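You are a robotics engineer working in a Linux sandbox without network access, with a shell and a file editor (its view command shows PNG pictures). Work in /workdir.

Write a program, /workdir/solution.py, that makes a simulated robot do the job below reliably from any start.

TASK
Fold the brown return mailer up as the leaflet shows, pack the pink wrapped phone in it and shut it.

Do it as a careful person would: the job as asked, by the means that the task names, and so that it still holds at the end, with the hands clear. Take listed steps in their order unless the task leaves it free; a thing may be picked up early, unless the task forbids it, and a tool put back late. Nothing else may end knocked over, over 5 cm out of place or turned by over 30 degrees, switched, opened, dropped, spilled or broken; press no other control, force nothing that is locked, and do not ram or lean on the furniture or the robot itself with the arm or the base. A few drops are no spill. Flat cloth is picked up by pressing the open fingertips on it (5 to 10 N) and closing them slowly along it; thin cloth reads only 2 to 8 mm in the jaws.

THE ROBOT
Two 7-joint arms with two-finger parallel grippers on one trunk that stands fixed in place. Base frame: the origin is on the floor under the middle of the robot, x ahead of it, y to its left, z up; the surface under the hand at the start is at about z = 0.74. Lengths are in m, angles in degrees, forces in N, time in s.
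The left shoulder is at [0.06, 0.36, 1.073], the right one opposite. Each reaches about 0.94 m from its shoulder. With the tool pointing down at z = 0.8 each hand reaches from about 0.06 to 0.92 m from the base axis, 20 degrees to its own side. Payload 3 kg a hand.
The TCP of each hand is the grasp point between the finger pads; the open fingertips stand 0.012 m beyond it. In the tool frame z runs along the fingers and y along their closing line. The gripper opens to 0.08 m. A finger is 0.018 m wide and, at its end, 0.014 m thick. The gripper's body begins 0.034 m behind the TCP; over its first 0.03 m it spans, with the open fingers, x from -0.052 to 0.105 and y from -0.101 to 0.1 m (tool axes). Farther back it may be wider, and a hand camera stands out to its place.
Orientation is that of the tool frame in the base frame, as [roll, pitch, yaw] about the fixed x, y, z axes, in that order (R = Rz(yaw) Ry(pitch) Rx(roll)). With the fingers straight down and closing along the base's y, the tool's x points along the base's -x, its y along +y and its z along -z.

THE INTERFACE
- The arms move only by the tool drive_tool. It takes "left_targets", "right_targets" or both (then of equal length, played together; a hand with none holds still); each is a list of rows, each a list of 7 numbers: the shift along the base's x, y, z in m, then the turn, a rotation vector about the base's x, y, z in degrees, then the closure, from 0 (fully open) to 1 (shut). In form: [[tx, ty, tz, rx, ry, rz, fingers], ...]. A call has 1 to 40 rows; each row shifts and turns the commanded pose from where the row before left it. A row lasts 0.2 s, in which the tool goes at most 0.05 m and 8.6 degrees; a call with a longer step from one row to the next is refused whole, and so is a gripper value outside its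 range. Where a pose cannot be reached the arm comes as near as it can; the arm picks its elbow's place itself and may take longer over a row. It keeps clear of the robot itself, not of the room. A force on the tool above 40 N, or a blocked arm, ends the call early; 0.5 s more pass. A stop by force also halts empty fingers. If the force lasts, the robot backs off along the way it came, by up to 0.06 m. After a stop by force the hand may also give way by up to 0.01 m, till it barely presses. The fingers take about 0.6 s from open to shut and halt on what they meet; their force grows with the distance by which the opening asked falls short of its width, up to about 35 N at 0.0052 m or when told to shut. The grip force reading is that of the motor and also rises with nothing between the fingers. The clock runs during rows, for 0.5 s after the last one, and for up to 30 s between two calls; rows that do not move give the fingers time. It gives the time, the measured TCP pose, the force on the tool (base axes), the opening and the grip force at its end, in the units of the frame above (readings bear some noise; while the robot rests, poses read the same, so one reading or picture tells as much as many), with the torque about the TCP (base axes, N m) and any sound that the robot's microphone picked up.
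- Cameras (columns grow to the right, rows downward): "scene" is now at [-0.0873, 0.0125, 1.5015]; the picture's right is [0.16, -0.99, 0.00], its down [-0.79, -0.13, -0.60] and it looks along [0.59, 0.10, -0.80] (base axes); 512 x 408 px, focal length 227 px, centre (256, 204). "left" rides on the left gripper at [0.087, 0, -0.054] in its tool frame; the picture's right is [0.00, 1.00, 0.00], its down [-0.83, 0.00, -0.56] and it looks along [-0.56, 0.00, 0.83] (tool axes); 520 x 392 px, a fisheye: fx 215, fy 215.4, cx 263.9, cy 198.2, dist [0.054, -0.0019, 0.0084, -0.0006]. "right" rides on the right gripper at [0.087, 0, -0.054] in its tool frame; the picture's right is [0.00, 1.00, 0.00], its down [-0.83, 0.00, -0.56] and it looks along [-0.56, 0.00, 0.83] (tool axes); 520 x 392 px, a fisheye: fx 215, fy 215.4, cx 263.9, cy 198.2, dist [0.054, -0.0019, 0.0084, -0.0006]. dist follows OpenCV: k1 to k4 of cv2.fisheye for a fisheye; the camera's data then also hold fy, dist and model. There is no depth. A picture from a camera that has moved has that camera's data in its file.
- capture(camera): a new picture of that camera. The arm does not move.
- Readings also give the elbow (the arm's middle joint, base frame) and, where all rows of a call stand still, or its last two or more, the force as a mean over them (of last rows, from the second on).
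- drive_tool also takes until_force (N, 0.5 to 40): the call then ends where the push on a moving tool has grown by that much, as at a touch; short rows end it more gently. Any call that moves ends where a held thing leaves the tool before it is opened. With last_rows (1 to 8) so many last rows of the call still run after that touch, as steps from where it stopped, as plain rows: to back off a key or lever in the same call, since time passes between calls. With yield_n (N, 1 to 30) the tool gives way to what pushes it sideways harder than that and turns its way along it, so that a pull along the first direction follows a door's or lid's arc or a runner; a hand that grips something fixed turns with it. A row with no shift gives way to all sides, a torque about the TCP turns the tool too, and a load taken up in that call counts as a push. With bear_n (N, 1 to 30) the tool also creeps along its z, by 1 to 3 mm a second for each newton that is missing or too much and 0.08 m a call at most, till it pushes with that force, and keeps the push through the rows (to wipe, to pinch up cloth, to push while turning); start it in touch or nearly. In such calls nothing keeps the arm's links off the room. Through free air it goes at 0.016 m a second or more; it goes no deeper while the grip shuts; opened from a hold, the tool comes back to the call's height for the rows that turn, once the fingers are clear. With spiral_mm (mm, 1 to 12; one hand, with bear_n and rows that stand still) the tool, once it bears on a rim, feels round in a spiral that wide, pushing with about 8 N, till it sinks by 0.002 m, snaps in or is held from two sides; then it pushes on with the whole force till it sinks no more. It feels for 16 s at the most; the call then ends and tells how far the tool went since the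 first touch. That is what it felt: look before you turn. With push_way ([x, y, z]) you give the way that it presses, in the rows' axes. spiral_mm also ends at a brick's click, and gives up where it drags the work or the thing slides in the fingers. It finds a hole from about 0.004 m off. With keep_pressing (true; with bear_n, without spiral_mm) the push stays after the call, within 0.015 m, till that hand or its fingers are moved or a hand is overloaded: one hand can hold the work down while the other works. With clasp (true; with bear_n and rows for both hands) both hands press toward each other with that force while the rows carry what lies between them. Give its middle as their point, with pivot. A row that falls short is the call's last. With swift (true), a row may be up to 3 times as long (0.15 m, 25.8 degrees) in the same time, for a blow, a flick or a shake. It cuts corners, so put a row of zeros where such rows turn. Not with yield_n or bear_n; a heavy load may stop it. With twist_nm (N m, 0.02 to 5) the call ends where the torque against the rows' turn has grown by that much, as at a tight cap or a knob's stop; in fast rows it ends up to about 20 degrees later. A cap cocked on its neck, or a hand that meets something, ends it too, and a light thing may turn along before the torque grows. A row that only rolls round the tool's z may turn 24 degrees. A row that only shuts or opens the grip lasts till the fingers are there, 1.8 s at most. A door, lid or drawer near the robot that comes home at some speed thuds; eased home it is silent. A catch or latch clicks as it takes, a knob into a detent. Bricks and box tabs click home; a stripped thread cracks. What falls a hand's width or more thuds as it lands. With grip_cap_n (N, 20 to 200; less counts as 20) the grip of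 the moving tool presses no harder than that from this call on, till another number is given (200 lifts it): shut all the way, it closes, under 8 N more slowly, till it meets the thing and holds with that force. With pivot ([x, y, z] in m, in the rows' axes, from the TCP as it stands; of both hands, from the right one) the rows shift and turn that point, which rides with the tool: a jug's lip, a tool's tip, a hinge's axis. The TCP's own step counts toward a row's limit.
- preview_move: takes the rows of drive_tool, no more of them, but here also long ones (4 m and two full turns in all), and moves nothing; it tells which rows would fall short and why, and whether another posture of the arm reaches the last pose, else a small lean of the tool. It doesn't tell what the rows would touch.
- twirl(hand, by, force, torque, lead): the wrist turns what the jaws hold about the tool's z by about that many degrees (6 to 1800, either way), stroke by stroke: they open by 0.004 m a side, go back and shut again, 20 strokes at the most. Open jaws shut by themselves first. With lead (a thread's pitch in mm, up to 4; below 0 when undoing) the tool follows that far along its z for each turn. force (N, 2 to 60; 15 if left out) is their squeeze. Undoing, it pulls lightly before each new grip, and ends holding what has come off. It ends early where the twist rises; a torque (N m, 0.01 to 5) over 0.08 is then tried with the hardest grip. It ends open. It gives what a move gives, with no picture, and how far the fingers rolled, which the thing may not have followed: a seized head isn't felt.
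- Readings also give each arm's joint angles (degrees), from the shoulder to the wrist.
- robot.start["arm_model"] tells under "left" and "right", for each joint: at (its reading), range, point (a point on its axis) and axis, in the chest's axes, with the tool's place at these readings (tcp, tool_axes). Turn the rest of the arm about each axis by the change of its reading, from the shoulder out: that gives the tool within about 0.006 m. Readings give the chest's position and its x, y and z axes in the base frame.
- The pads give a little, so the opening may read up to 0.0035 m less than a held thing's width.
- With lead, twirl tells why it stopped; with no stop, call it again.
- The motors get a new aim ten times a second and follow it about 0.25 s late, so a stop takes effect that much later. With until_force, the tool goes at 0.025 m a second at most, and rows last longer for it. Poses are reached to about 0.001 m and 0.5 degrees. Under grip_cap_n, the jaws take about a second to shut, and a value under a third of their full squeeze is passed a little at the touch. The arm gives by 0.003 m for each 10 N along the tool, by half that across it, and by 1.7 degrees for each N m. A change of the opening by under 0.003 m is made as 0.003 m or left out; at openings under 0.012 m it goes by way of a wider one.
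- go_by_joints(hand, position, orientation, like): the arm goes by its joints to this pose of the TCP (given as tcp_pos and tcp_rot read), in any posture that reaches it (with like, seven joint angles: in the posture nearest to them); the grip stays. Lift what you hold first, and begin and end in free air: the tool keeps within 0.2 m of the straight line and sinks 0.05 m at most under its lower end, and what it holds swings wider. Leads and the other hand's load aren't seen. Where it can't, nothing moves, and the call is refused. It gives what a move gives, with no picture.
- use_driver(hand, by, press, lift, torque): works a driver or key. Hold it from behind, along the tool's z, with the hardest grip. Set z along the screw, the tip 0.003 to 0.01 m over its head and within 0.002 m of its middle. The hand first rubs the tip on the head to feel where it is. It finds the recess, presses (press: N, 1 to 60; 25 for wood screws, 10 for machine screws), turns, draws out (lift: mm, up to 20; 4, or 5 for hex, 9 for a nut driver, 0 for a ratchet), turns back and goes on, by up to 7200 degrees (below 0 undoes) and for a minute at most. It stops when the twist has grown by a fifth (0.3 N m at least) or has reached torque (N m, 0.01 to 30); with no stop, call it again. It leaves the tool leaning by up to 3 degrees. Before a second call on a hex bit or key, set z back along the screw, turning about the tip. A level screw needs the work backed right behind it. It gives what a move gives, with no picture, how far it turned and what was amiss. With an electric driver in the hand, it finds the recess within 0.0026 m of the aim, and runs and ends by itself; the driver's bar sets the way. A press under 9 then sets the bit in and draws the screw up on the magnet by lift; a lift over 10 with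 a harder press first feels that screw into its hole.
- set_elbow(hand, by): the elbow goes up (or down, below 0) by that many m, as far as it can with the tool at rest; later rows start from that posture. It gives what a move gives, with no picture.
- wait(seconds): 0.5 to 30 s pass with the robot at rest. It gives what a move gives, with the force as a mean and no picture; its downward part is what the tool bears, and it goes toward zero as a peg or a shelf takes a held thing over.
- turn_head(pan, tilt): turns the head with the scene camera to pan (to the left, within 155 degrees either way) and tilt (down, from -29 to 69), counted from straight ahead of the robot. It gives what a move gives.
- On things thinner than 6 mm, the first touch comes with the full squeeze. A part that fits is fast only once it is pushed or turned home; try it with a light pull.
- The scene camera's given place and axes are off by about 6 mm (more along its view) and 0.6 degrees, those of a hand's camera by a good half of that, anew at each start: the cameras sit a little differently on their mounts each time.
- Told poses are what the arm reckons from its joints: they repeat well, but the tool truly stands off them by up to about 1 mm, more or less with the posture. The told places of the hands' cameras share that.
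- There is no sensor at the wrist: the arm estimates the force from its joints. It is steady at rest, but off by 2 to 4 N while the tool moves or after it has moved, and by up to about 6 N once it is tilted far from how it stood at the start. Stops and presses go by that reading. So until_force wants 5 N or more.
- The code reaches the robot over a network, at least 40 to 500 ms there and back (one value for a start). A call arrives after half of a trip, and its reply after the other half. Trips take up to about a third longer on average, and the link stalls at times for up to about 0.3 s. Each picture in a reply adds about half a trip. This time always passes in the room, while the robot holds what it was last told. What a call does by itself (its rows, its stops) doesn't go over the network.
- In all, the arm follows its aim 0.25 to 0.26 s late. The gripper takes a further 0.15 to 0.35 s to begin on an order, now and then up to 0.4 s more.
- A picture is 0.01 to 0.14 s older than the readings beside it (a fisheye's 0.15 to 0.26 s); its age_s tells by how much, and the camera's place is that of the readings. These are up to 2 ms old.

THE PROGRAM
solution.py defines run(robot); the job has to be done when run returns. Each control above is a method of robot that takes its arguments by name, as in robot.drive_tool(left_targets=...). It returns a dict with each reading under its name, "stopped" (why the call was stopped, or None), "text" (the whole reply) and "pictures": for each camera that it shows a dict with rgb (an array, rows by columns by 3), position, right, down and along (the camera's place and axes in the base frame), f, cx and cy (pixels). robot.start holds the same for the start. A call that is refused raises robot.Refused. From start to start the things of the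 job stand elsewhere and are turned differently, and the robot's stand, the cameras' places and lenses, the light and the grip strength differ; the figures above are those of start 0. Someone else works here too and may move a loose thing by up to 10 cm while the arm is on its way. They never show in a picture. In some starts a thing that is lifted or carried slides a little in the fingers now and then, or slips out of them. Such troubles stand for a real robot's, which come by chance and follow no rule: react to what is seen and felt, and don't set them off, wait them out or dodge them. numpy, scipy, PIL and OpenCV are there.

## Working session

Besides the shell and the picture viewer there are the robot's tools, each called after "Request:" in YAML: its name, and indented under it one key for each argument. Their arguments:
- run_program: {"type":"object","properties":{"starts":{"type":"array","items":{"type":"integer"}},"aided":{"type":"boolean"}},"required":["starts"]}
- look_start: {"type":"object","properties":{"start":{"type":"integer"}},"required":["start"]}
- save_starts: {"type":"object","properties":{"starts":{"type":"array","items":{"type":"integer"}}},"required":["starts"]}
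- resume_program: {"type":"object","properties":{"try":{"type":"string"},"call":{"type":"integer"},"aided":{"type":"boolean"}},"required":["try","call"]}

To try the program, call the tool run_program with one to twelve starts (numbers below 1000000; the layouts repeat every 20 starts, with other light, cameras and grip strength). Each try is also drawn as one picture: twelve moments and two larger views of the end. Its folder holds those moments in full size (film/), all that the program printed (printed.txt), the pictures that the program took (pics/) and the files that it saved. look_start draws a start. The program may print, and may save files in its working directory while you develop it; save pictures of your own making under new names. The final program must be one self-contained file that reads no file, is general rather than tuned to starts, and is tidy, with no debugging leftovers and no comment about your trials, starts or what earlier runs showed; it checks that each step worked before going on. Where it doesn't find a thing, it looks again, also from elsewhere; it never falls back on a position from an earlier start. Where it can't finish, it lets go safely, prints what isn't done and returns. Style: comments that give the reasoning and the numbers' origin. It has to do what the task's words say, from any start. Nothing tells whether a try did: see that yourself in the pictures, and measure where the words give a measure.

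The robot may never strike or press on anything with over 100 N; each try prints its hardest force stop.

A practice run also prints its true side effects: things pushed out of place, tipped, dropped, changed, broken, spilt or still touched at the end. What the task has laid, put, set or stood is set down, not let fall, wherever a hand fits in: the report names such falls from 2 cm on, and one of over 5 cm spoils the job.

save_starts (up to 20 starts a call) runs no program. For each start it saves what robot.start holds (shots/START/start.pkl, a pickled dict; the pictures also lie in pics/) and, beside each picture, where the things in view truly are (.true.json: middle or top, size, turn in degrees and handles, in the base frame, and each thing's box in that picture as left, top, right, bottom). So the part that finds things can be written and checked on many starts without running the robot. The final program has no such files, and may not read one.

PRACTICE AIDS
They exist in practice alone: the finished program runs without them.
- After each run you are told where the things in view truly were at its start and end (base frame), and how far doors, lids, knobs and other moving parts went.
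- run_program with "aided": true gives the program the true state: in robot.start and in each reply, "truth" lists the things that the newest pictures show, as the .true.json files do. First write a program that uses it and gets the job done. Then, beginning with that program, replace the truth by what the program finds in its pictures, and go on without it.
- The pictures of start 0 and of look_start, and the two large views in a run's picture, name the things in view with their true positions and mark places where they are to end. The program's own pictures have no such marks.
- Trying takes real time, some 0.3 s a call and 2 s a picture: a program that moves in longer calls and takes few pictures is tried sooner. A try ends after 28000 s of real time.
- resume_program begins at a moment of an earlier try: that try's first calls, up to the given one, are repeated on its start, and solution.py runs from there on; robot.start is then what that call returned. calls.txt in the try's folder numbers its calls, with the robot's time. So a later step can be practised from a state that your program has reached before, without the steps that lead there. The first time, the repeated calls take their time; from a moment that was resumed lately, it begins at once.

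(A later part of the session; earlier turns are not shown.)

```bash
cd /workdir; sed -n 1,270p src/70_job.py
```

```text
# ---------------------------------------------------------------------------------------------
# The job
# ---------------------------------------------------------------------------------------------

# Card springs back: a crease bent to 124 degrees keeps 62, one held at 149 for 15 s keeps 87.
WALL_PRESS = 153  # the arm gives by the rest
WALL_HOLD_TIME = 15
WING_HOLD_TIME = 17
PHONE_LIFT = 32  # over the trays, and no higher, in case the phone slips
PACKED = Phone(vec(0, 0, 2 * HALF_CARD), 0)  # 10 mm off the middle, a wing would land on it


def ears_of(side):
    return [named("front ear", side), named("back ear", side)]


def strips_of(side):
    return [named(part, side) for part in ("outer", "top", "inner")]


class Job(Watch):
    def __init__(self, robot):
        super().__init__(robot)
        self.undone = "find the mailer and the phone"
        self.spots = []  # (needs, origin) of the stretches of work still to come
        self.latched = set()  # the sides whose tab was heard to click
        self.pinched = set()  # the sides whose wing was felt flat on the lid

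    def run(self):
        self.until("find the mailer and the phone", lambda: self.spots, self.plan, look=False)
        self.until("slide the blank to a free spot", self.in_place, self.slide, tries=12)
        self.until("raise the front wall", lambda: self.box["front"] > 78, self.raise_front)
        self.until("raise the back wall", lambda: self.box["back"] > 78, self.raise_back)
        self.spots.pop(0)
        self.until("turn the box to face the robot", self.in_place, self.turn)
        for side in SIDES:
            self.until("fold the ears in", lambda: min(self.box[ear] for ear in ears_of(side)) > 72,
                       lambda: self.fold_ears(side))
        for side in SIDES:
            self.until("roll the side walls over", lambda: self.side_done(side), lambda: self.fold_side(side))
        self.until("pack the phone", self.packed, self.pack)
        self.spots.pop(0)
        self.until("bring the box to a spot with room for the lid", self.in_place, self.bring)
        for side in SIDES:
            self.until("fold the lid's wings", lambda: self.wing_done(side), lambda: self.fold_wing(side))
        self.until("shut the lid", self.shut, self.close)

    def until(self, what, done, step, tries=4, look=True):
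        """Do a step and look at the result, till it is as it should be."""
        self.undone = what
        for _ in range(tries):
            if done():
                return
            try:
                step()
            except (Snag, self.robot.Refused) as snag:
                print(f"Trying again to {what}: {snag}")
                self.let_go()
            if look:
                self.look()
        if not done():
            raise Snag("it does not work after several tries")

    def let_go(self):
        """Loosen the jaws, draw the fingers straight back and rise, from whatever they were at."""
        arms = self.arms
        for hand in HANDS:
            for _ in range(2):
                try:
                    arms.resync(hand)
                    if arms.aimed(hand).p[2] < TRAVEL - 5:
                        arms.grip(hand, min(arms.width(hand) + 14, OPEN))
                        back = arms.aimed(hand).backed(55).slow(12)
                        arms.go(hand, [back, back.at_least(TRAVEL).slow(25)])
                    break
                except Snag:
                    continue

    # Getting things into place

    def plan(self):
        self.survey()
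        # Where the arms have room on all sides and reach best.
        self.spots = [self.table.best_spot([wall_needs()], vec(450, 110)),
                      self.table.best_spot([side_needs(-90), side_needs(-97)], vec(465, 60)),
                      self.table.best_spot([lid_needs()], vec(430, 90))]

    def goal(self):
        needs, origin = self.spots[0]
        return dict(x=origin[0], y=origin[1], yaw=needs.yaw)

    def in_place(self):
        return apart(self.box, self.goal()) < 15

    def clear_phone(self, way=()):
        """Move the phone if it lies where card or fingers will go, or too far out for an upright
        hand. Tells whether it did."""
        swept = [BLANK @ spin(Z, yaw).T + vec(x, y) for x, y, yaw in way]
        for needs, origin in self.spots:
            points = needs.points()
            swept.append(points[points[:, 2] < PHONE_HEIGHT + 15] + origin)
        swept = np.vstack(swept)
        gap = self.table.distance_from(swept)[self.table.index(self.phone.outline())].min()
        if gap > 20 and within_easy_reach(self.phone):
            return False
        place = plan_parking(self.table, self.phone, swept)
        held = self.pick_phone(far=True)
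        turn = spin(Z, place.yaw - np.degrees(np.arctan2(held.R[1, 0], held.R[0, 0])))
        self.arms.set_frame(0, 0, 0)
        held = held.moved(-self.phone.middle).turned(turn).moved(place.middle)
        self.lay_phone([held.moved(Z * PHONE_LIFT)], held)
        self.phone = place
        self.believe(self.box)
        return True

    def pick_phone(self, far=False):
        """Returns the pose, in the base frame, at which the jaws shut; with far, it may lean."""
        arms = self.arms
        arms.set_frame(0, 0, 0)
        try:
            for _ in range(4):
                grasp = grasping(self.phone, spin(Z, 235) @ X)  # the camera toward the robot or its right
                self.fly({RIGHT: grasp.moved(Z * 75)})
                seen = find_phone(self.capture([RIGHT]), self.box["z"])
                if seen is None:
                    self.phone = self.seek_phone()
                    continue
                moved = np.linalg.norm(seen.middle - self.phone.middle) + abs(wrap(2 * (seen.yaw - self.phone.yaw))) / 2
                self.phone = seen
                if moved < 10:
                    break
            else:
                raise Snag("the phone does not stay where it was seen")
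            if not far and not within_easy_reach(self.phone):
                raise Snag("the phone has been moved far out")
            grasp = grasping(self.phone, grasp.R[:, 0])
            arms.go(RIGHT, [grasp.moved(Z * 25).slow(25), grasp.slow(6)])
            if arms.actual(RIGHT).p[2] > grasp.p[2] + 4:
                raise Snag("a finger has come down on the phone")
            arms.grip(RIGHT, 0)
            if not self.holds_phone():
                raise Snag("the phone is not in the jaws")
            arms.go(RIGHT, [grasp.jaws(0).moved(Z * PHONE_LIFT).slow(10)])
            return grasp.jaws(0)
        finally:
            self.believe(self.box)

    def holds_phone(self):
        return abs(self.arms.width(RIGHT) - PHONE_WIDTH) < 8

    def lay_phone(self, way, place):
        """Carry the phone that way to its place; if the arm can't, back to where it lay."""
        arms = self.arms
        way = [pose.slow(20) for pose in (arms.aimed(RIGHT), *way)]
        try:
            arms.go(RIGHT, way[1:])
        except Snag:
            if self.holds_phone():
                corners = np.array([pose.p for pose in way])
                off = np.linalg.norm(corners - arms.aimed(RIGHT).p, axis=1)
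                passed = np.argmin(off[:-1] + off[1:] - np.linalg.norm(np.diff(corners, axis=0), axis=1))
                arms.go(RIGHT, way[passed::-1])
                self.set_phone_down(way[0].moved(-PHONE_LIFT * Z))
            raise
        if not self.holds_phone():
            raise Snag("the phone has slipped out of the jaws")
        self.set_phone_down(place)

    def set_phone_down(self, place):
        arms = self.arms
        arms.go(RIGHT, [place.moved(Z * 8).slow(10), place.slow(3)])
        arms.grip(RIGHT, PHONE_WIDTH + 7)
        arms.go(RIGHT, [arms.aimed(RIGHT).moved(Z * 50).slow(10)])

    def slide(self):
        """Cage the flat blank between both hands' fingertips, without squeezing it, and slide it."""
        cage, first_part, way = plan_slide(self.table, self.box, self.spots[0][1])
        if self.clear_phone(way):
            return
        # Halfway through the turn the cameras face outward, which is the middle of the wrists' range.
        halfway, wide, close = spin(Z, first_part[[0, -1], 2].mean()), {}, {}
        for hand, corner in corners_of(cage, self.box["yaw"]).items():
            camera = max(SQUARE_WAYS, key=lambda way: OUTWARD[hand] * (halfway @ way)[1])
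            wide[hand], close[hand] = in_corner(corner, camera, 5), in_corner(corner, camera, 1)
        self.approach({hand: wide[hand].moved(Z * 70) for hand in HANDS})
        self.arms.move({hand: descent(wide[hand]) + [close[hand].slow(2)] for hand in HANDS})
        self.carry(close, first_part, 6, 1.5)
        self.arms.move({hand: [wide[hand].slow(3), wide[hand].moved(Z * 40)] for hand in HANDS})

    def turn(self):
        """Lead the box by the top of its upright lid."""
        if self.clear_phone():
            return
        top = on_panel(self.box, "tuck", 0, TUCK_DEPTH)
        pinch = Pose(top - 8 * Z, upright(X), 50)
        self.rest([LEFT])
        self.approach({RIGHT: pinch.moved(Z * 45)})
        self.arms.go(RIGHT, [pinch.slow(15)])
        self.arms.grip(RIGHT, 0)
        self.lead(RIGHT, 15)
        self.arms.grip(RIGHT, 50)
        self.arms.go(RIGHT, [self.arms.aimed(RIGHT).moved(Z * 45)])

    def lead(self, hand, lift):
        """Turn the box and slide it to its spot with the hand that holds it, that end off the table."""
        held, (x, y, yaw) = self.arms.aimed(hand), self.goal().values()
        self.arms.go(hand, [held.moved(Z * lift).slow(5)])
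        self.carry({hand: held.moved(Z * lift)}, [(self.box["x"], self.box["y"], yaw), (x, y, yaw)], 10, 6)
        self.arms.go(hand, [held.slow(4)])

    # The front and back walls

    def raise_front(self):
        if apart(self.box, self.goal()) > 35:
            return self.slide()
        if self.clear_phone():
            return
        arms, begun = self.arms, self.box["front"]
        near, hold, pin = (holding(22, y, Y, 24, 64) for y in (-12, 26, 82))
        edge, start = prising(0, -6), max(22, begun - 12)
        self.approach({LEFT: pin.moved(Z * 60), RIGHT: edge.moved(Z * 60)})
        self.expect({"front": 87, "base": 10, "back": 0, **{named("front ear", side): -10 for side in SIDES}})
        if begun < 18:
            # No finger gets under flat card. So the front edge is prised up, about the back crease,
            # till that crease keeps a bend that leaves the edge in the air.
            arms.move({LEFT: pinning(pin), RIGHT: descent(edge)})
            arms.go(RIGHT, [prising(0, 0).slow(3), prising(0, 4.3).slow(1.5)]
                    + [prising(angle, 4.3) for angle in (0, 1, 3, *range(6, 43, 4))]
                    + [prising(*at) for at in ((37, 4.3), (31, 4), (25, 3), (20, 1.5), (17, -1), (17, -12))])
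            self.crept(2.5 * Y)
            start, ramp = 26, on_front(22).moved(2.5 * Y)  # the edge lands well up the fingers
            arms.go(RIGHT, descent(ramp.moved(-25 * Y)) + [ramp.slow(8)])
            arms.go(LEFT, [pin.moved(Z * 11).slow(5), pin.moved(Z * 42)] + pinning(near, 26))
        else:
            arms.go(RIGHT, descent(on_front(start).moved(-25 * Y), 60))
            arms.go(LEFT, pinning(near, 60))
            arms.go(RIGHT, [on_front(start).slow(8)])
        # While the wall is low it would lever the base up, so the base is held near it at first.
        arms.go(RIGHT, [on_front(angle) for angle in (*steps(start, 84, 6), *steps(84, 34, 8))])
        arms.go(LEFT, [near.moved(Z * 11).slow(5), near.moved(Z * 22)] + pinning(hold, 13))
        arms.go(RIGHT, [on_front(angle) for angle in steps(34, WALL_PRESS, 6)])
        arms.wait(WALL_HOLD_TIME)
        arms.go(RIGHT, [on_front(angle) for angle in steps(WALL_PRESS, 70, 7)] + [on_front(70).moved(vec(0, -20, 40))])
        arms.go(LEFT, [hold.moved(Z * 11).slow(5), hold.moved(vec(0, 60, 60))])

    def raise_back(self):
        arms, begun = self.arms, self.box["back"] + self.box["base"]
        start = max(5.5, begun - (3 if begun < 30 else 10))
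        behind = on_back(start).moved(25 * Y)
        self.approach({LEFT: behind.moved(Z * 60), RIGHT: BACK_HOLD.moved(Z * 90)}, right=-10)
        self.expect({"back": 87, "base": 0, "lid": 0, "tuck": 0, **{named("wing", side): 0 for side in SIDES},
                     **{named("back ear", side): -10 for side in SIDES}})
        arms.move({LEFT: descent(behind), RIGHT: pinning(BACK_HOLD)})
        arms.go(LEFT, [on_back(start).slow(8)] + [on_back(angle) for angle in steps(start, 125, 5)])
        # The fingers slide down to the wall itself, lest the lid's crease give way instead.
        down = zip((128, 131, 134, 137, 140, 143, 147, WALL_PRESS), (96, 84, 72, 60, 48, 38, 35, 35))
        arms.go(LEFT, [on_back(*at) for at in down])
        arms.wait(WALL_HOLD_TIME)
        up = zip(range(148, 81, -6), (36, 38, 42, 48, 56, 66, 78, 92, 108, 126, 146, 165))
        arms.go(LEFT, [on_back(*at) for at in up] + [on_back(80).moved(vec(0, 20, 30))])
        arms.go(RIGHT, [BACK_HOLD.moved(Z * 11).slow(5), BACK_HOLD.moved(vec(-20, 0, 60))])

    # The ears and the side walls

    def fold_ears(self, side):
        if apart(self.box, self.goal()) > 35:
            return self.turn()
        if self.clear_phone():
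            return
        arms, worker, holder = self.arms, hand_at(side), hand_at(-side)
```

```bash
cd /workdir; sed -n 270,520p src/70_job.py; cat src/90_run.py; cat dev/job.py
```

```text
        arms, worker, holder = self.arms, hand_at(side), hand_at(-side)
        walls = {-1: self.box["front"], 1: self.box["back"]}
        ears = dict(zip(walls, (self.box[ear] for ear in ears_of(side))))
        hold, aside = ear_hold(side), past_ear(side, -1, 60, 0).moved(vec(0, 35, 100))
        self.approach({worker: aside, holder: hold.moved(Z * 100)}, right=0 if worker == RIGHT else 35)
        self.expect({**dict.fromkeys(ears_of(side), 85), "front": 80, "back": 80})
        arms.go(holder, pinning(hold, 60))
        # Shut fingers sweep an ear round and in, till it keeps about 60 degrees.
        round_and_in = ((33, 10), (28, 28), (17, 43), (0, 46), (-11, 46), (20, 46))
        flat = [wall for wall in walls if ears[wall] < 45]
        if flat:
            clear = at_ear(side, -1, 58, 0, 85).moved(vec(side * 20, -20, 90))
            arms.go(worker, [clear])
            for wall in flat:
                behind = min(0, 46 * sin(ears[wall])) - 16
                arms.go(worker, [at_ear(side, wall, 58, behind, walls[wall]), at_ear(side, wall, 33, behind, walls[wall])]
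                        + [at_ear(side, wall, *at, walls[wall]).slow(10) for at in round_and_in]
                        + [at_ear(side, wall, 58, 46, walls[wall])])
            arms.go(worker, [clear, aside])
        # One finger then presses it back almost onto its wall, so that it keeps a right angle.
        arms.go(worker, [past_ear(side, -1, 34, 20).moved(Z * 40)])
        for wall in walls:
            arms.go(worker, [past_ear(side, wall, 34, 20)]
                    + [past_ear(side, wall, *at).slow(10) for at in ((0, 24), (-18, 25), (-28, 16), (-31, 8))], still=2)
            arms.go(worker, [past_ear(side, wall, *at).slow(12) for at in ((-22, 22), (0, 26), (34, 24))])
        arms.move({worker: [past_ear(side, 1, 64, 44).moved(Z * 100)],
                   holder: [hold.moved(Z * 11).slow(5), hold.moved(Z * 70), hold.moved(vec(-60 * side, -30, 130))]})

    def side_done(self, side):
        return side in self.latched and self.box[named("outer", side)] > 80

    def fold_side(self, side):
        if apart(self.box, self.goal()) > 35:
            return self.turn()
        if self.clear_phone():
            return
        arms, worker, holder = self.arms, hand_at(side), hand_at(-side)
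        outward, begun = side * X, self.box[named("outer", side)]
        pinch, ramp = on_front_wall(-56 * side, 27, 27, 48), under_side(side, 16)
        self.approach({holder: pinch.moved(vec(-30 * side, -10, 110)), worker: ramp.moved(40 * outward + 100 * Z)},
                      right=30 if worker == RIGHT else 45)
        self.expect({**dict.fromkeys(strips_of(side), 90), "front": 88, "back": 88, "lid": 0})
        self.latched.discard(side)
        arms.go(holder, [pinch.moved(Z * 35), pinch.slow(12)])
        arms.grip(holder, 0)
        pinch = pinch.jaws(0)
        if begun < 15:
            # Tipped back by its front wall, the box lifts the side flap off the table; a sloping
            # finger goes under the flap, and the box is set down again.
            arms.go(worker, descent(ramp.moved(25 * outward)))
            tipped = [pinch.turned(spin(X, -angle), vec(0, HALF_WIDTH + 1)) for angle in (0, 3, 8, 14, 20, 26)]
            arms.go(holder, tipped)
            arms.go(worker, [ramp.slow(8)])
            arms.go(holder, tipped[::-1] + [pinch.moved(-1.5 * Z)])
            arms.go(worker, [under_side(side, angle) for angle in (19, *range(24, 66, 5), 58, 50, 42, 34)]
                    + [under_side(side, 34).moved(30 * outward + 10 * Z)])
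        if not self.latched:
            self.straighten_back(side)
        self.roll_over(side)
        arms.grip(holder, 40)
        arms.go(holder, [arms.aimed(holder).backed(45).slow(15)])

    def straighten_back(self, side):
        """The ears have pushed the back wall out; a push on the lid brings it upright again."""
        hand = hand_at(side)

        def behind_lid(y, z):
            return touching(vec(60 * side, y + FINGER + HALF_CARD, z), leaning(side * X, 10, side * X), 0)

        self.arms.go(hand, [self.arms.aimed(hand).at_least(TRAVEL), behind_lid(135, 205), behind_lid(135, 162),
                            behind_lid(38, 162).slow(15)], still=1)
        self.arms.go(hand, [behind_lid(75, 162), behind_lid(75, 205), behind_lid(0, 205).moved(side * 140 * X)])

    def roll_over(self, side):
        arms, hand, clicks = self.arms, hand_at(side), self.arms.clicks
        first = raising_side(side, 26)
        arms.go(hand, [first.moved(vec(30 * side, 0, 40)), first.moved(side * 15 * X)])
        arms.go(hand, [raising_side(side, angle) for angle in (26, *steps(26, 90, 6))]
                + [rolling_side(side, angle) for angle in range(10, 91, 10)])
        # Astride the wall, the inner finger takes the inner strip down and draws it to the wall.
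        arms.go(hand, [astride_side(side, 59, 38, 44).slow(5), astride_side(side, 61, 26, 36).slow(5)])
        for x, height in ((66, 18), (70.5, 13.5), (75, 10.5), (79, 8.5)):
            arms.go(hand, [astride_side(side, x, height, 95.5 - x).slow(4)], still=1)
        # The tab takes its slot only within a millimetre, so the jaws narrow by halves of one.
        for width in np.arange(11.5, 8.4, -0.5):
            if arms.clicks > clicks:
                break
            arms.go(hand, [astride_side(side, 90.2 - 8, 12, 16)], still=1)
            arms.go(hand, [astride_side(side, 90.2 - width / 2, height, width) for height in (12, 12, 12, 10, 8)], still=1)
        arms.grip(hand, 26)
        arms.go(hand, [arms.aimed(hand).moved(Z * 58).slow(10)])
        # A press of about 20 N on the ridge seats the tab.
        ridge = touching(vec(96 * side, -8, RIDGE + HALF_CARD), upright(-Y), 0)
        arms.go(hand, [ridge.moved(Z * 14)], still=3)
        arms.go(hand, [ridge.moved(Z * 2).slow(6), ridge.moved(-8.5 * Z).slow(1.5)], still=1)
        arms.go(hand, [ridge.moved(Z * 22), ridge.moved(vec(80 * side, 0, 80))])
        if arms.clicks > clicks:
            self.latched.add(side)
            self.loose -= set(strips_of(side)[1:])

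    # The phone and the lid

    def phone_offset(self):
        return self.arms.axes.T @ (self.phone.middle - self.arms.origin)

    def packed(self):
        """From aside the walls hide part of the phone, so that it seems up to 30 mm off."""
        return (np.abs(self.phone_offset()[:2]) < (45, 28)).all()

    def take_front_wall(self, pose):
        self.approach({LEFT: pose.moved(Z * 70)})
        self.arms.go(LEFT, [pose.moved(Z * 35), pose.slow(12)])
        self.arms.grip(LEFT, 0)

    def pack(self):
        if self.clear_phone():
            return
        arms = self.arms
        self.take_front_wall(STEADYING)
        self.pick_phone()
        # The hand is wider than the box: it comes in over the front wall and pushes the lid back.
        self.expect({"lid": -30})
        place = on_phone(PACKED, X, 0)
        x, y, _ = arms.aimed(RIGHT).p
        # Till it is down, the phone keeps 10 mm farther from the fingers on the front wall.
        way = [(230, y, 29)] * int(x < 220 and y > 0)
        way += [(230, -105, 29), (16, -105, 29), (16, -105, 47), (16, -40, 47), (10, 0, 47), (10, 0, 14)]
        self.lay_phone([place.moved(point) for point in way], place)
        self.centre_phone(place)
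        arms.go(RIGHT, [place.jaws(None).moved(at).slow(15) for at in (vec(0, -60, 70), vec(120, -80, 120))])
        arms.grip(LEFT, 36)
        # The hand straightens as it rises, or its wrist would come too near its shoulder.
        arms.go(LEFT, [on_front_wall(x, lean, height, 36).slow(15) for x, lean, height in ((-60, 28, 58), (-110, 10, 90))])

    def centre_phone(self, place):
        """It may have slid in the jaws. They never come nearer to the other hand than at place."""
        for _ in range(2):
            seen = find_phone(self.capture([RIGHT]), self.box["z"] + 2 * HALF_CARD)
            self.phone = seen or self.phone
            off = self.phone_offset()[0]
            if not self.packed() or abs(off) < 5:
                return
            grasp, place = place.moved(X * max(off, 0)), place.moved(X * max(-off, 0))
            self.arms.go(RIGHT, [grasp.jaws(None).moved(Z * 45), grasp.jaws(None).slow(6)])
            self.arms.grip(RIGHT, 0)
            self.arms.go(RIGHT, [grasp.moved(Z * 8).slow(4)])
            self.set_phone_down(place)

    def bring(self):
        """Lead the packed box by its front wall."""
        self.rest([RIGHT])
        self.take_front_wall(LEADING)
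        offset = self.phone_offset()
        self.lead(LEFT, 3)
        self.phone = Phone(self.arms.origin + self.arms.axes @ offset, self.box["yaw"])
        self.arms.grip(LEFT, 36)
        self.arms.go(LEFT, [LEADING.jaws(None).moved(Z * 45).slow(15)])

    def wing_done(self, side):
        """The wing is seen nearly edge on, so its angle is only good to 25 degrees."""
        return side in self.pinched and self.box[named("wing", side)] > 65

    def fold_wing(self, side):
        """One hand holds the lid upright; the other folds the wing round and pinches it flat."""
        if apart(self.box, self.goal()) > 35:
            return self.bring()
        arms, worker, holder = self.arms, hand_at(side), hand_at(-side)
        lid = self.box["back"] + self.box["lid"] - 89
        with_tuck = side == SIDES[-1] and self.box["tuck"] < 45
        behind = folding_wing(side, -20, 24)
        self.approach({holder: on_lid_top(side, lid, 60, 60), worker: behind.moved(vec(110 * side, -30, 40))})
        self.expect({named("wing", side): 100, "lid": -10, **({"tuck": 60} if with_tuck else {})})
        arms.go(holder, [on_lid_top(side, lid, 60).slow(12)])
        arms.grip(holder, 0)
        arms.go(holder, [on_lid_top(side, angle, 0, -0.5) for angle in steps(lid, 0, 4)])
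        # The finger's back pushes farther and farther out, so that the other finger clears the lid.
        round_to = [folding_wing(side, angle, np.interp(angle, (30, 50, 60, 90), (24, 27, 29, 40)))
                    for angle in range(-10, 91, 10)]
        arms.go(worker, [behind.moved(side * 40 * X), behind] + round_to
                + [folding_wing(side, angle, 26) for angle in range(100, 141, 10)] + [folding_wing(side, 145, 28, 30)]
                + [at_wing(side, vec(side * x, -out), width) for x, out, width in ((52, 15, 24), (50, 12, 16))])
        arms.go(worker, [at_wing(side, vec(side * 50, -4.5), 6).jaws(0)], still=3)
        begun = arms.reply["t"]
        if 3 * HALF_CARD < arms.width(worker) < 5 * HALF_CARD:  # two layers of card
            self.pinched.add(side)
        arms.grip(holder, 40)
        arms.go(holder, [on_lid_top(side, 0, 50, 50)])
        if with_tuck:
            self.fold_tuck(side)
        arms.wait(np.clip(WING_HOLD_TIME - (arms.reply["t"] - begun), 0.5, 30))
        # The jaws open wider than the wing is long, or its edge would jam on the pad as that leaves.
        off = [at_wing(side, vec(side * x, -42), 72) for x in (50, 100, 150)]
        arms.go(worker, [off[0].slow(1.5), off[1].slow(12), off[2].moved(Z * 28)])

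    def fold_tuck(self, side):
        """While the other hand's pinch on the wing holds the lid."""
        hand, behind = hand_at(-side), folding_tuck(side, -18, 33)
        round_to = [folding_tuck(side, angle, np.interp(angle, (40, 60, 90), (32, 35, 45))) for angle in range(-10, 91, 10)]
        self.arms.go(hand, [behind.moved(Z * 25), behind] + round_to
                     + [folding_tuck(side, angle, 31) for angle in range(100, 126, 5)], still=2)
        free = folding_tuck(side, 90.5, 31)
        self.arms.go(hand, [folding_tuck(side, angle, 31) for angle in (115, 105, 95)]
                     + [free.moved(Z * 25), free.moved(Z * 70)])

    def shut(self):
        return self.box["back"] + self.box["lid"] > 179

    def close(self):
        # Left to itself the lid springs back to 45 degrees; past 68 its tuck flap is in and holds it.
        if self.box["lid"] > 68:
            return self.press_lid()
        if apart(self.box, self.goal()) > 35 and self.box["lid"] < 10:
            return self.bring()
        arms, pusher, hook = self.arms, RIGHT, LEFT
        lid, tuck = self.box["back"] + self.box["lid"] - 89, self.box["tuck"]
        over = drawing_lid(lid, tuck, 10)
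        self.rest([hook])
        if arms.rolled_over(pusher):
            self.start_afresh(pusher)
        self.approach({pusher: over.moved(Z * 50)}, right=-20)
        self.expect({"lid": 91, "tuck": 90, **{named("wing", side): 100 for side in SIDES}})
        arms.go(pusher, [over.slow(10)] + [drawing_lid(angle, tuck).slow(8) for angle in (lid, *steps(lid, 60, 5))])
        # The other hand takes the lid over; the pusher slides the box some 6 mm back against it.
        grip = hooking(hook, 30).moved(6 * Y)
        arms.go(hook, [grip.moved(vec(-160, 50, 160)), grip.moved(vec(-60, 50, 70)), grip.moved(vec(0, 30, 40)),
                       grip.moved(vec(0, 6, 6)), grip.slow(3)])
        self.crept(6 * Y)
        arms.move({pusher: [arms.aimed(pusher).moved(vec(0, -12, 8)), on_tuck(30, 45, 32)],
                   hook: [hooking(hook, 30).moved(-1.5 * Z).slow(2)]})
        arms.go(pusher, [on_tuck(30, angle) for angle in (55, 65, 75, 85, 95, 102, 108, 112)])
        # The tuck flap, held bent past a right angle, goes in behind the front wall.
        for opening, y, z in ((26, -39, 61), (22, -41, 58), (18, -44, 57), (15, -46.5, 57)):
            arms.move({hook: [hooking(hook, opening).moved(-2 * Z).slow(2)], pusher: [before_tuck(vec(0, y, z)).slow(2)]})
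        arms.go(pusher, [before_tuck(vec(0, -60, 60)).slow(5), before_tuck(vec(0, -120, 100))])
        home = hooking(hook, 0, 12, 72)
        arms.go(hook, [hooking(hook, *at).moved(-2.5 * Z).slow(3) for at in ((10, 28, 62), (5, 20, 66), (0, 12, 72))]
                + [home.moved(-4 * Z).slow(2)], still=2)
        arms.go(hook, [home.moved(vec(0, 3, 10)).slow(3), home.moved(vec(0, 3, 60))])

    def press_lid(self):
        """Straight down, which does not slide the box; 4 mm of overtravel make about 12 N."""
        home = touching(vec(0, -28, RIDGE), upright(X), 24)
        self.rest([LEFT])
        self.approach({RIGHT: home.moved(Z * 90)})
        self.expect({"lid": 91, "tuck": 90})
        self.arms.go(RIGHT, [home.moved(Z * 32), home.moved(-3 * Z).slow(1.5)], still=2)
        self.arms.go(RIGHT, [home.moved(Z * 30).slow(8)])

def run(robot):
    job = Job(robot)
    try:
        job.run()
    except (Snag, robot.Refused) as snag:
        job.let_go()
        print(f"Not done: could not {job.undone} ({snag}), nor do the steps after it.")
        return
    print("The mailer is folded, with the phone in it, and shut.")
# ---- development runner ----
import pickle, base64, zlib, traceback
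TN={'base':'base','front':'fwall','back':'bwall','lid':'lid','tuck':'tuck'}
for s_,n_ in((1,'R'),(-1,'L')):
    for a_,b_ in(('outer','out'),('top','top'),('inner','inn'),('front ear','fear'),('back ear','bear'),('wing','wing')): TN[named(a_,s_)]=n_+b_
def truestate(T,box):
    m=T['brown return mailer']; s=dict(box,x=1000*m['centre'][0],y=1000*m['centre'][1],yaw=m['yaw'])
    for k,n in TN.items():
        if n in T and 'now' in T[n]: s[k]=T[n]['now']
    s['base']=max(0,np.degrees(np.arcsin(np.clip((1000*m['centre'][2]-741.4)/51.5,-1,1))))
    if s['base']<1.5: s['base']=0
    s['back']-=s['base']; d=spin(Z,s['yaw'])@Y*51.5*(1-cos(s['base'])); s['x']-=d[0]; s['y']-=d[1]
    return s
CHEAT=False; STOP=None; RESUME=None; TRACE=False; RELOOK=False
class Dev(Job):
    def look(self):
        loose=set(self.loose)
        try: super().look()
        except Snag as e:
            print('  look failed',e)
            if not CHEAT: raise
        T=self.robot.T; b=self.box
        if 'brown return mailer' in T:
            t=truestate(T,b)
            KEY={3:['front'],4:['back'],8:['top +1'],9:['top -1'],13:['tuck'],14:['lid']}.get(self.stage,[])
            print(' %d:n%d'%(self.stage,self.robot.n-1+self.n0),fi([b[k] for k in PLACE]),'err '+fi([b['x']-t['x'],b['y']-t['y'],wrap(b['yaw']-t['yaw'])],1) if apart(b,t)>2.5 else '','s%.2f'%self.support if self.support<.8 else '',
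                  ' '.join('%s=%d/%d'%(TN[k],round(b[k]),round(t[k])) for k in CREASES if k in KEY or abs(b[k]-t[k])>(20 if self.stage>7 else 12)),end=';')
            if CHEAT and (apart(b,t)>4 or max(abs(b[k]-t[k]) for k in CREASES)>8): self.believe(t); self.loose.clear(); print('   cheat')
        else: print('  look n%d t%.0f'%(self.robot.n-1,self.arms.reply['t']),fi([b[k] for k in PLACE]),'s%.2f'%self.support,' '.join('%s=%d'%(TN[k],round(b[k])) for k in CREASES if k in loose))
        if TRACE: print('   ',jt(self.arms))
        self.snap()
    support=0
    def locate(self,views):
        self.dump('locate',views); r=super().locate(views); self.support=r.support() if r else 0; return r
    def dump(self,tag,views):
        with open('looks.pkl','ab') as f: pickle.dump(dict(tag=tag,n=self.robot.n-1,box=self.box,loose=set(self.loose),mounts={k:v.copy() for k,v in self.mounts.items()}),f)
    def approach(self,targets,**kw):
        b=self.box
        try: super().approach(targets,**kw)
        finally: self.dump('approach',self.views)
        if 'brown return mailer' in self.robot.T:
            t=truestate(self.robot.T,b); e=lambda b:fi([b['x']-t['x'],b['y']-t['y'],wrap(b['yaw']-t['yaw'])],1)
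            if apart(self.box,t)>3: print('  glance',e(b),'->',e(self.box),end=';')
    def snap(self):
        d={k:v for k,v in self.__dict__.items() if k not in('robot','arms','views','table','spots','phone')}
        d=dict(job=d,table=self.table.__dict__,phone=tuple(self.phone),spots=[(n.yaw,len(n.hands),o) for n,o in self.spots],arms=dict(table=self.arms.table,aim={h:tuple(p) for h,p in self.arms.aim.items()}))
        d['table']={k:v for k,v in d['table'].items() if k in('things','top','shape')}
        pickle.dump(d,open('snap_%d.pkl'%(self.robot.n-1+self.n0),'wb'))
    n0=0
    def restore(self,d):
        self.__dict__.update(d['job']); self.box.setdefault('base',0.0); self.phone=Phone(*d['phone']); self.believe(self.box)
        tb=self.table=Table.__new__(Table); tb.__dict__.update(d['table']); tb.cells=block_points(tb.CORNER,tb.FAR_CORNER,tb.CELL).reshape(*tb.shape,3); tb.inside=tb.signed_distance(tb.top); tb.disregard([vec(0,-750)[None]],1)
        N={(n.yaw,len(n.hands)):n for n in()}; S=d['spots']; self.spots=[(f(y),o) for f,(y,k,o) in zip((lambda y:wall_needs(),side_needs,lambda y:lid_needs())[3-len(S):],S)]
        self.arms.table=d['arms']['table']; self.arms.aim={h:Pose(*p) for h,p in d['arms']['aim'].items()}
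    def until(self,what,done,step,**kw):
        self.stage=getattr(self,'stage',0)+1
        if self.stage<self.skip: return
        if STOP and self.stage>STOP: raise SystemExit
        super().until(what,done,step,**kw)
        if self.stage==1: print('  spots',[fi(o[:2]) for n,o in self.spots],'tab',fi(self.arms.table.values(),1)); self.snap()
    skip=0
def run(robot):
    robot=Spy(robot); job=Dev(robot)
    if RESUME:
        d=pickle.loads(zlib.decompress(base64.b64decode(RESUME[1]))); job.restore(d); job.skip=job.stage; job.stage=0; job.n0=RESUME[0]
        k=3-len(job.spots); job.spots=[job.spots[0]]*k+job.spots
    try:
        if RESUME and RELOOK: job.look()
        job.run(); print('DONE')
    except SystemExit: pass
    except (Snag,robot.Refused) as e: print('NOT DONE',job.undone,e); job.let_go()
    except Exception: print(traceback.format_exc()[-900:])
    pass
```

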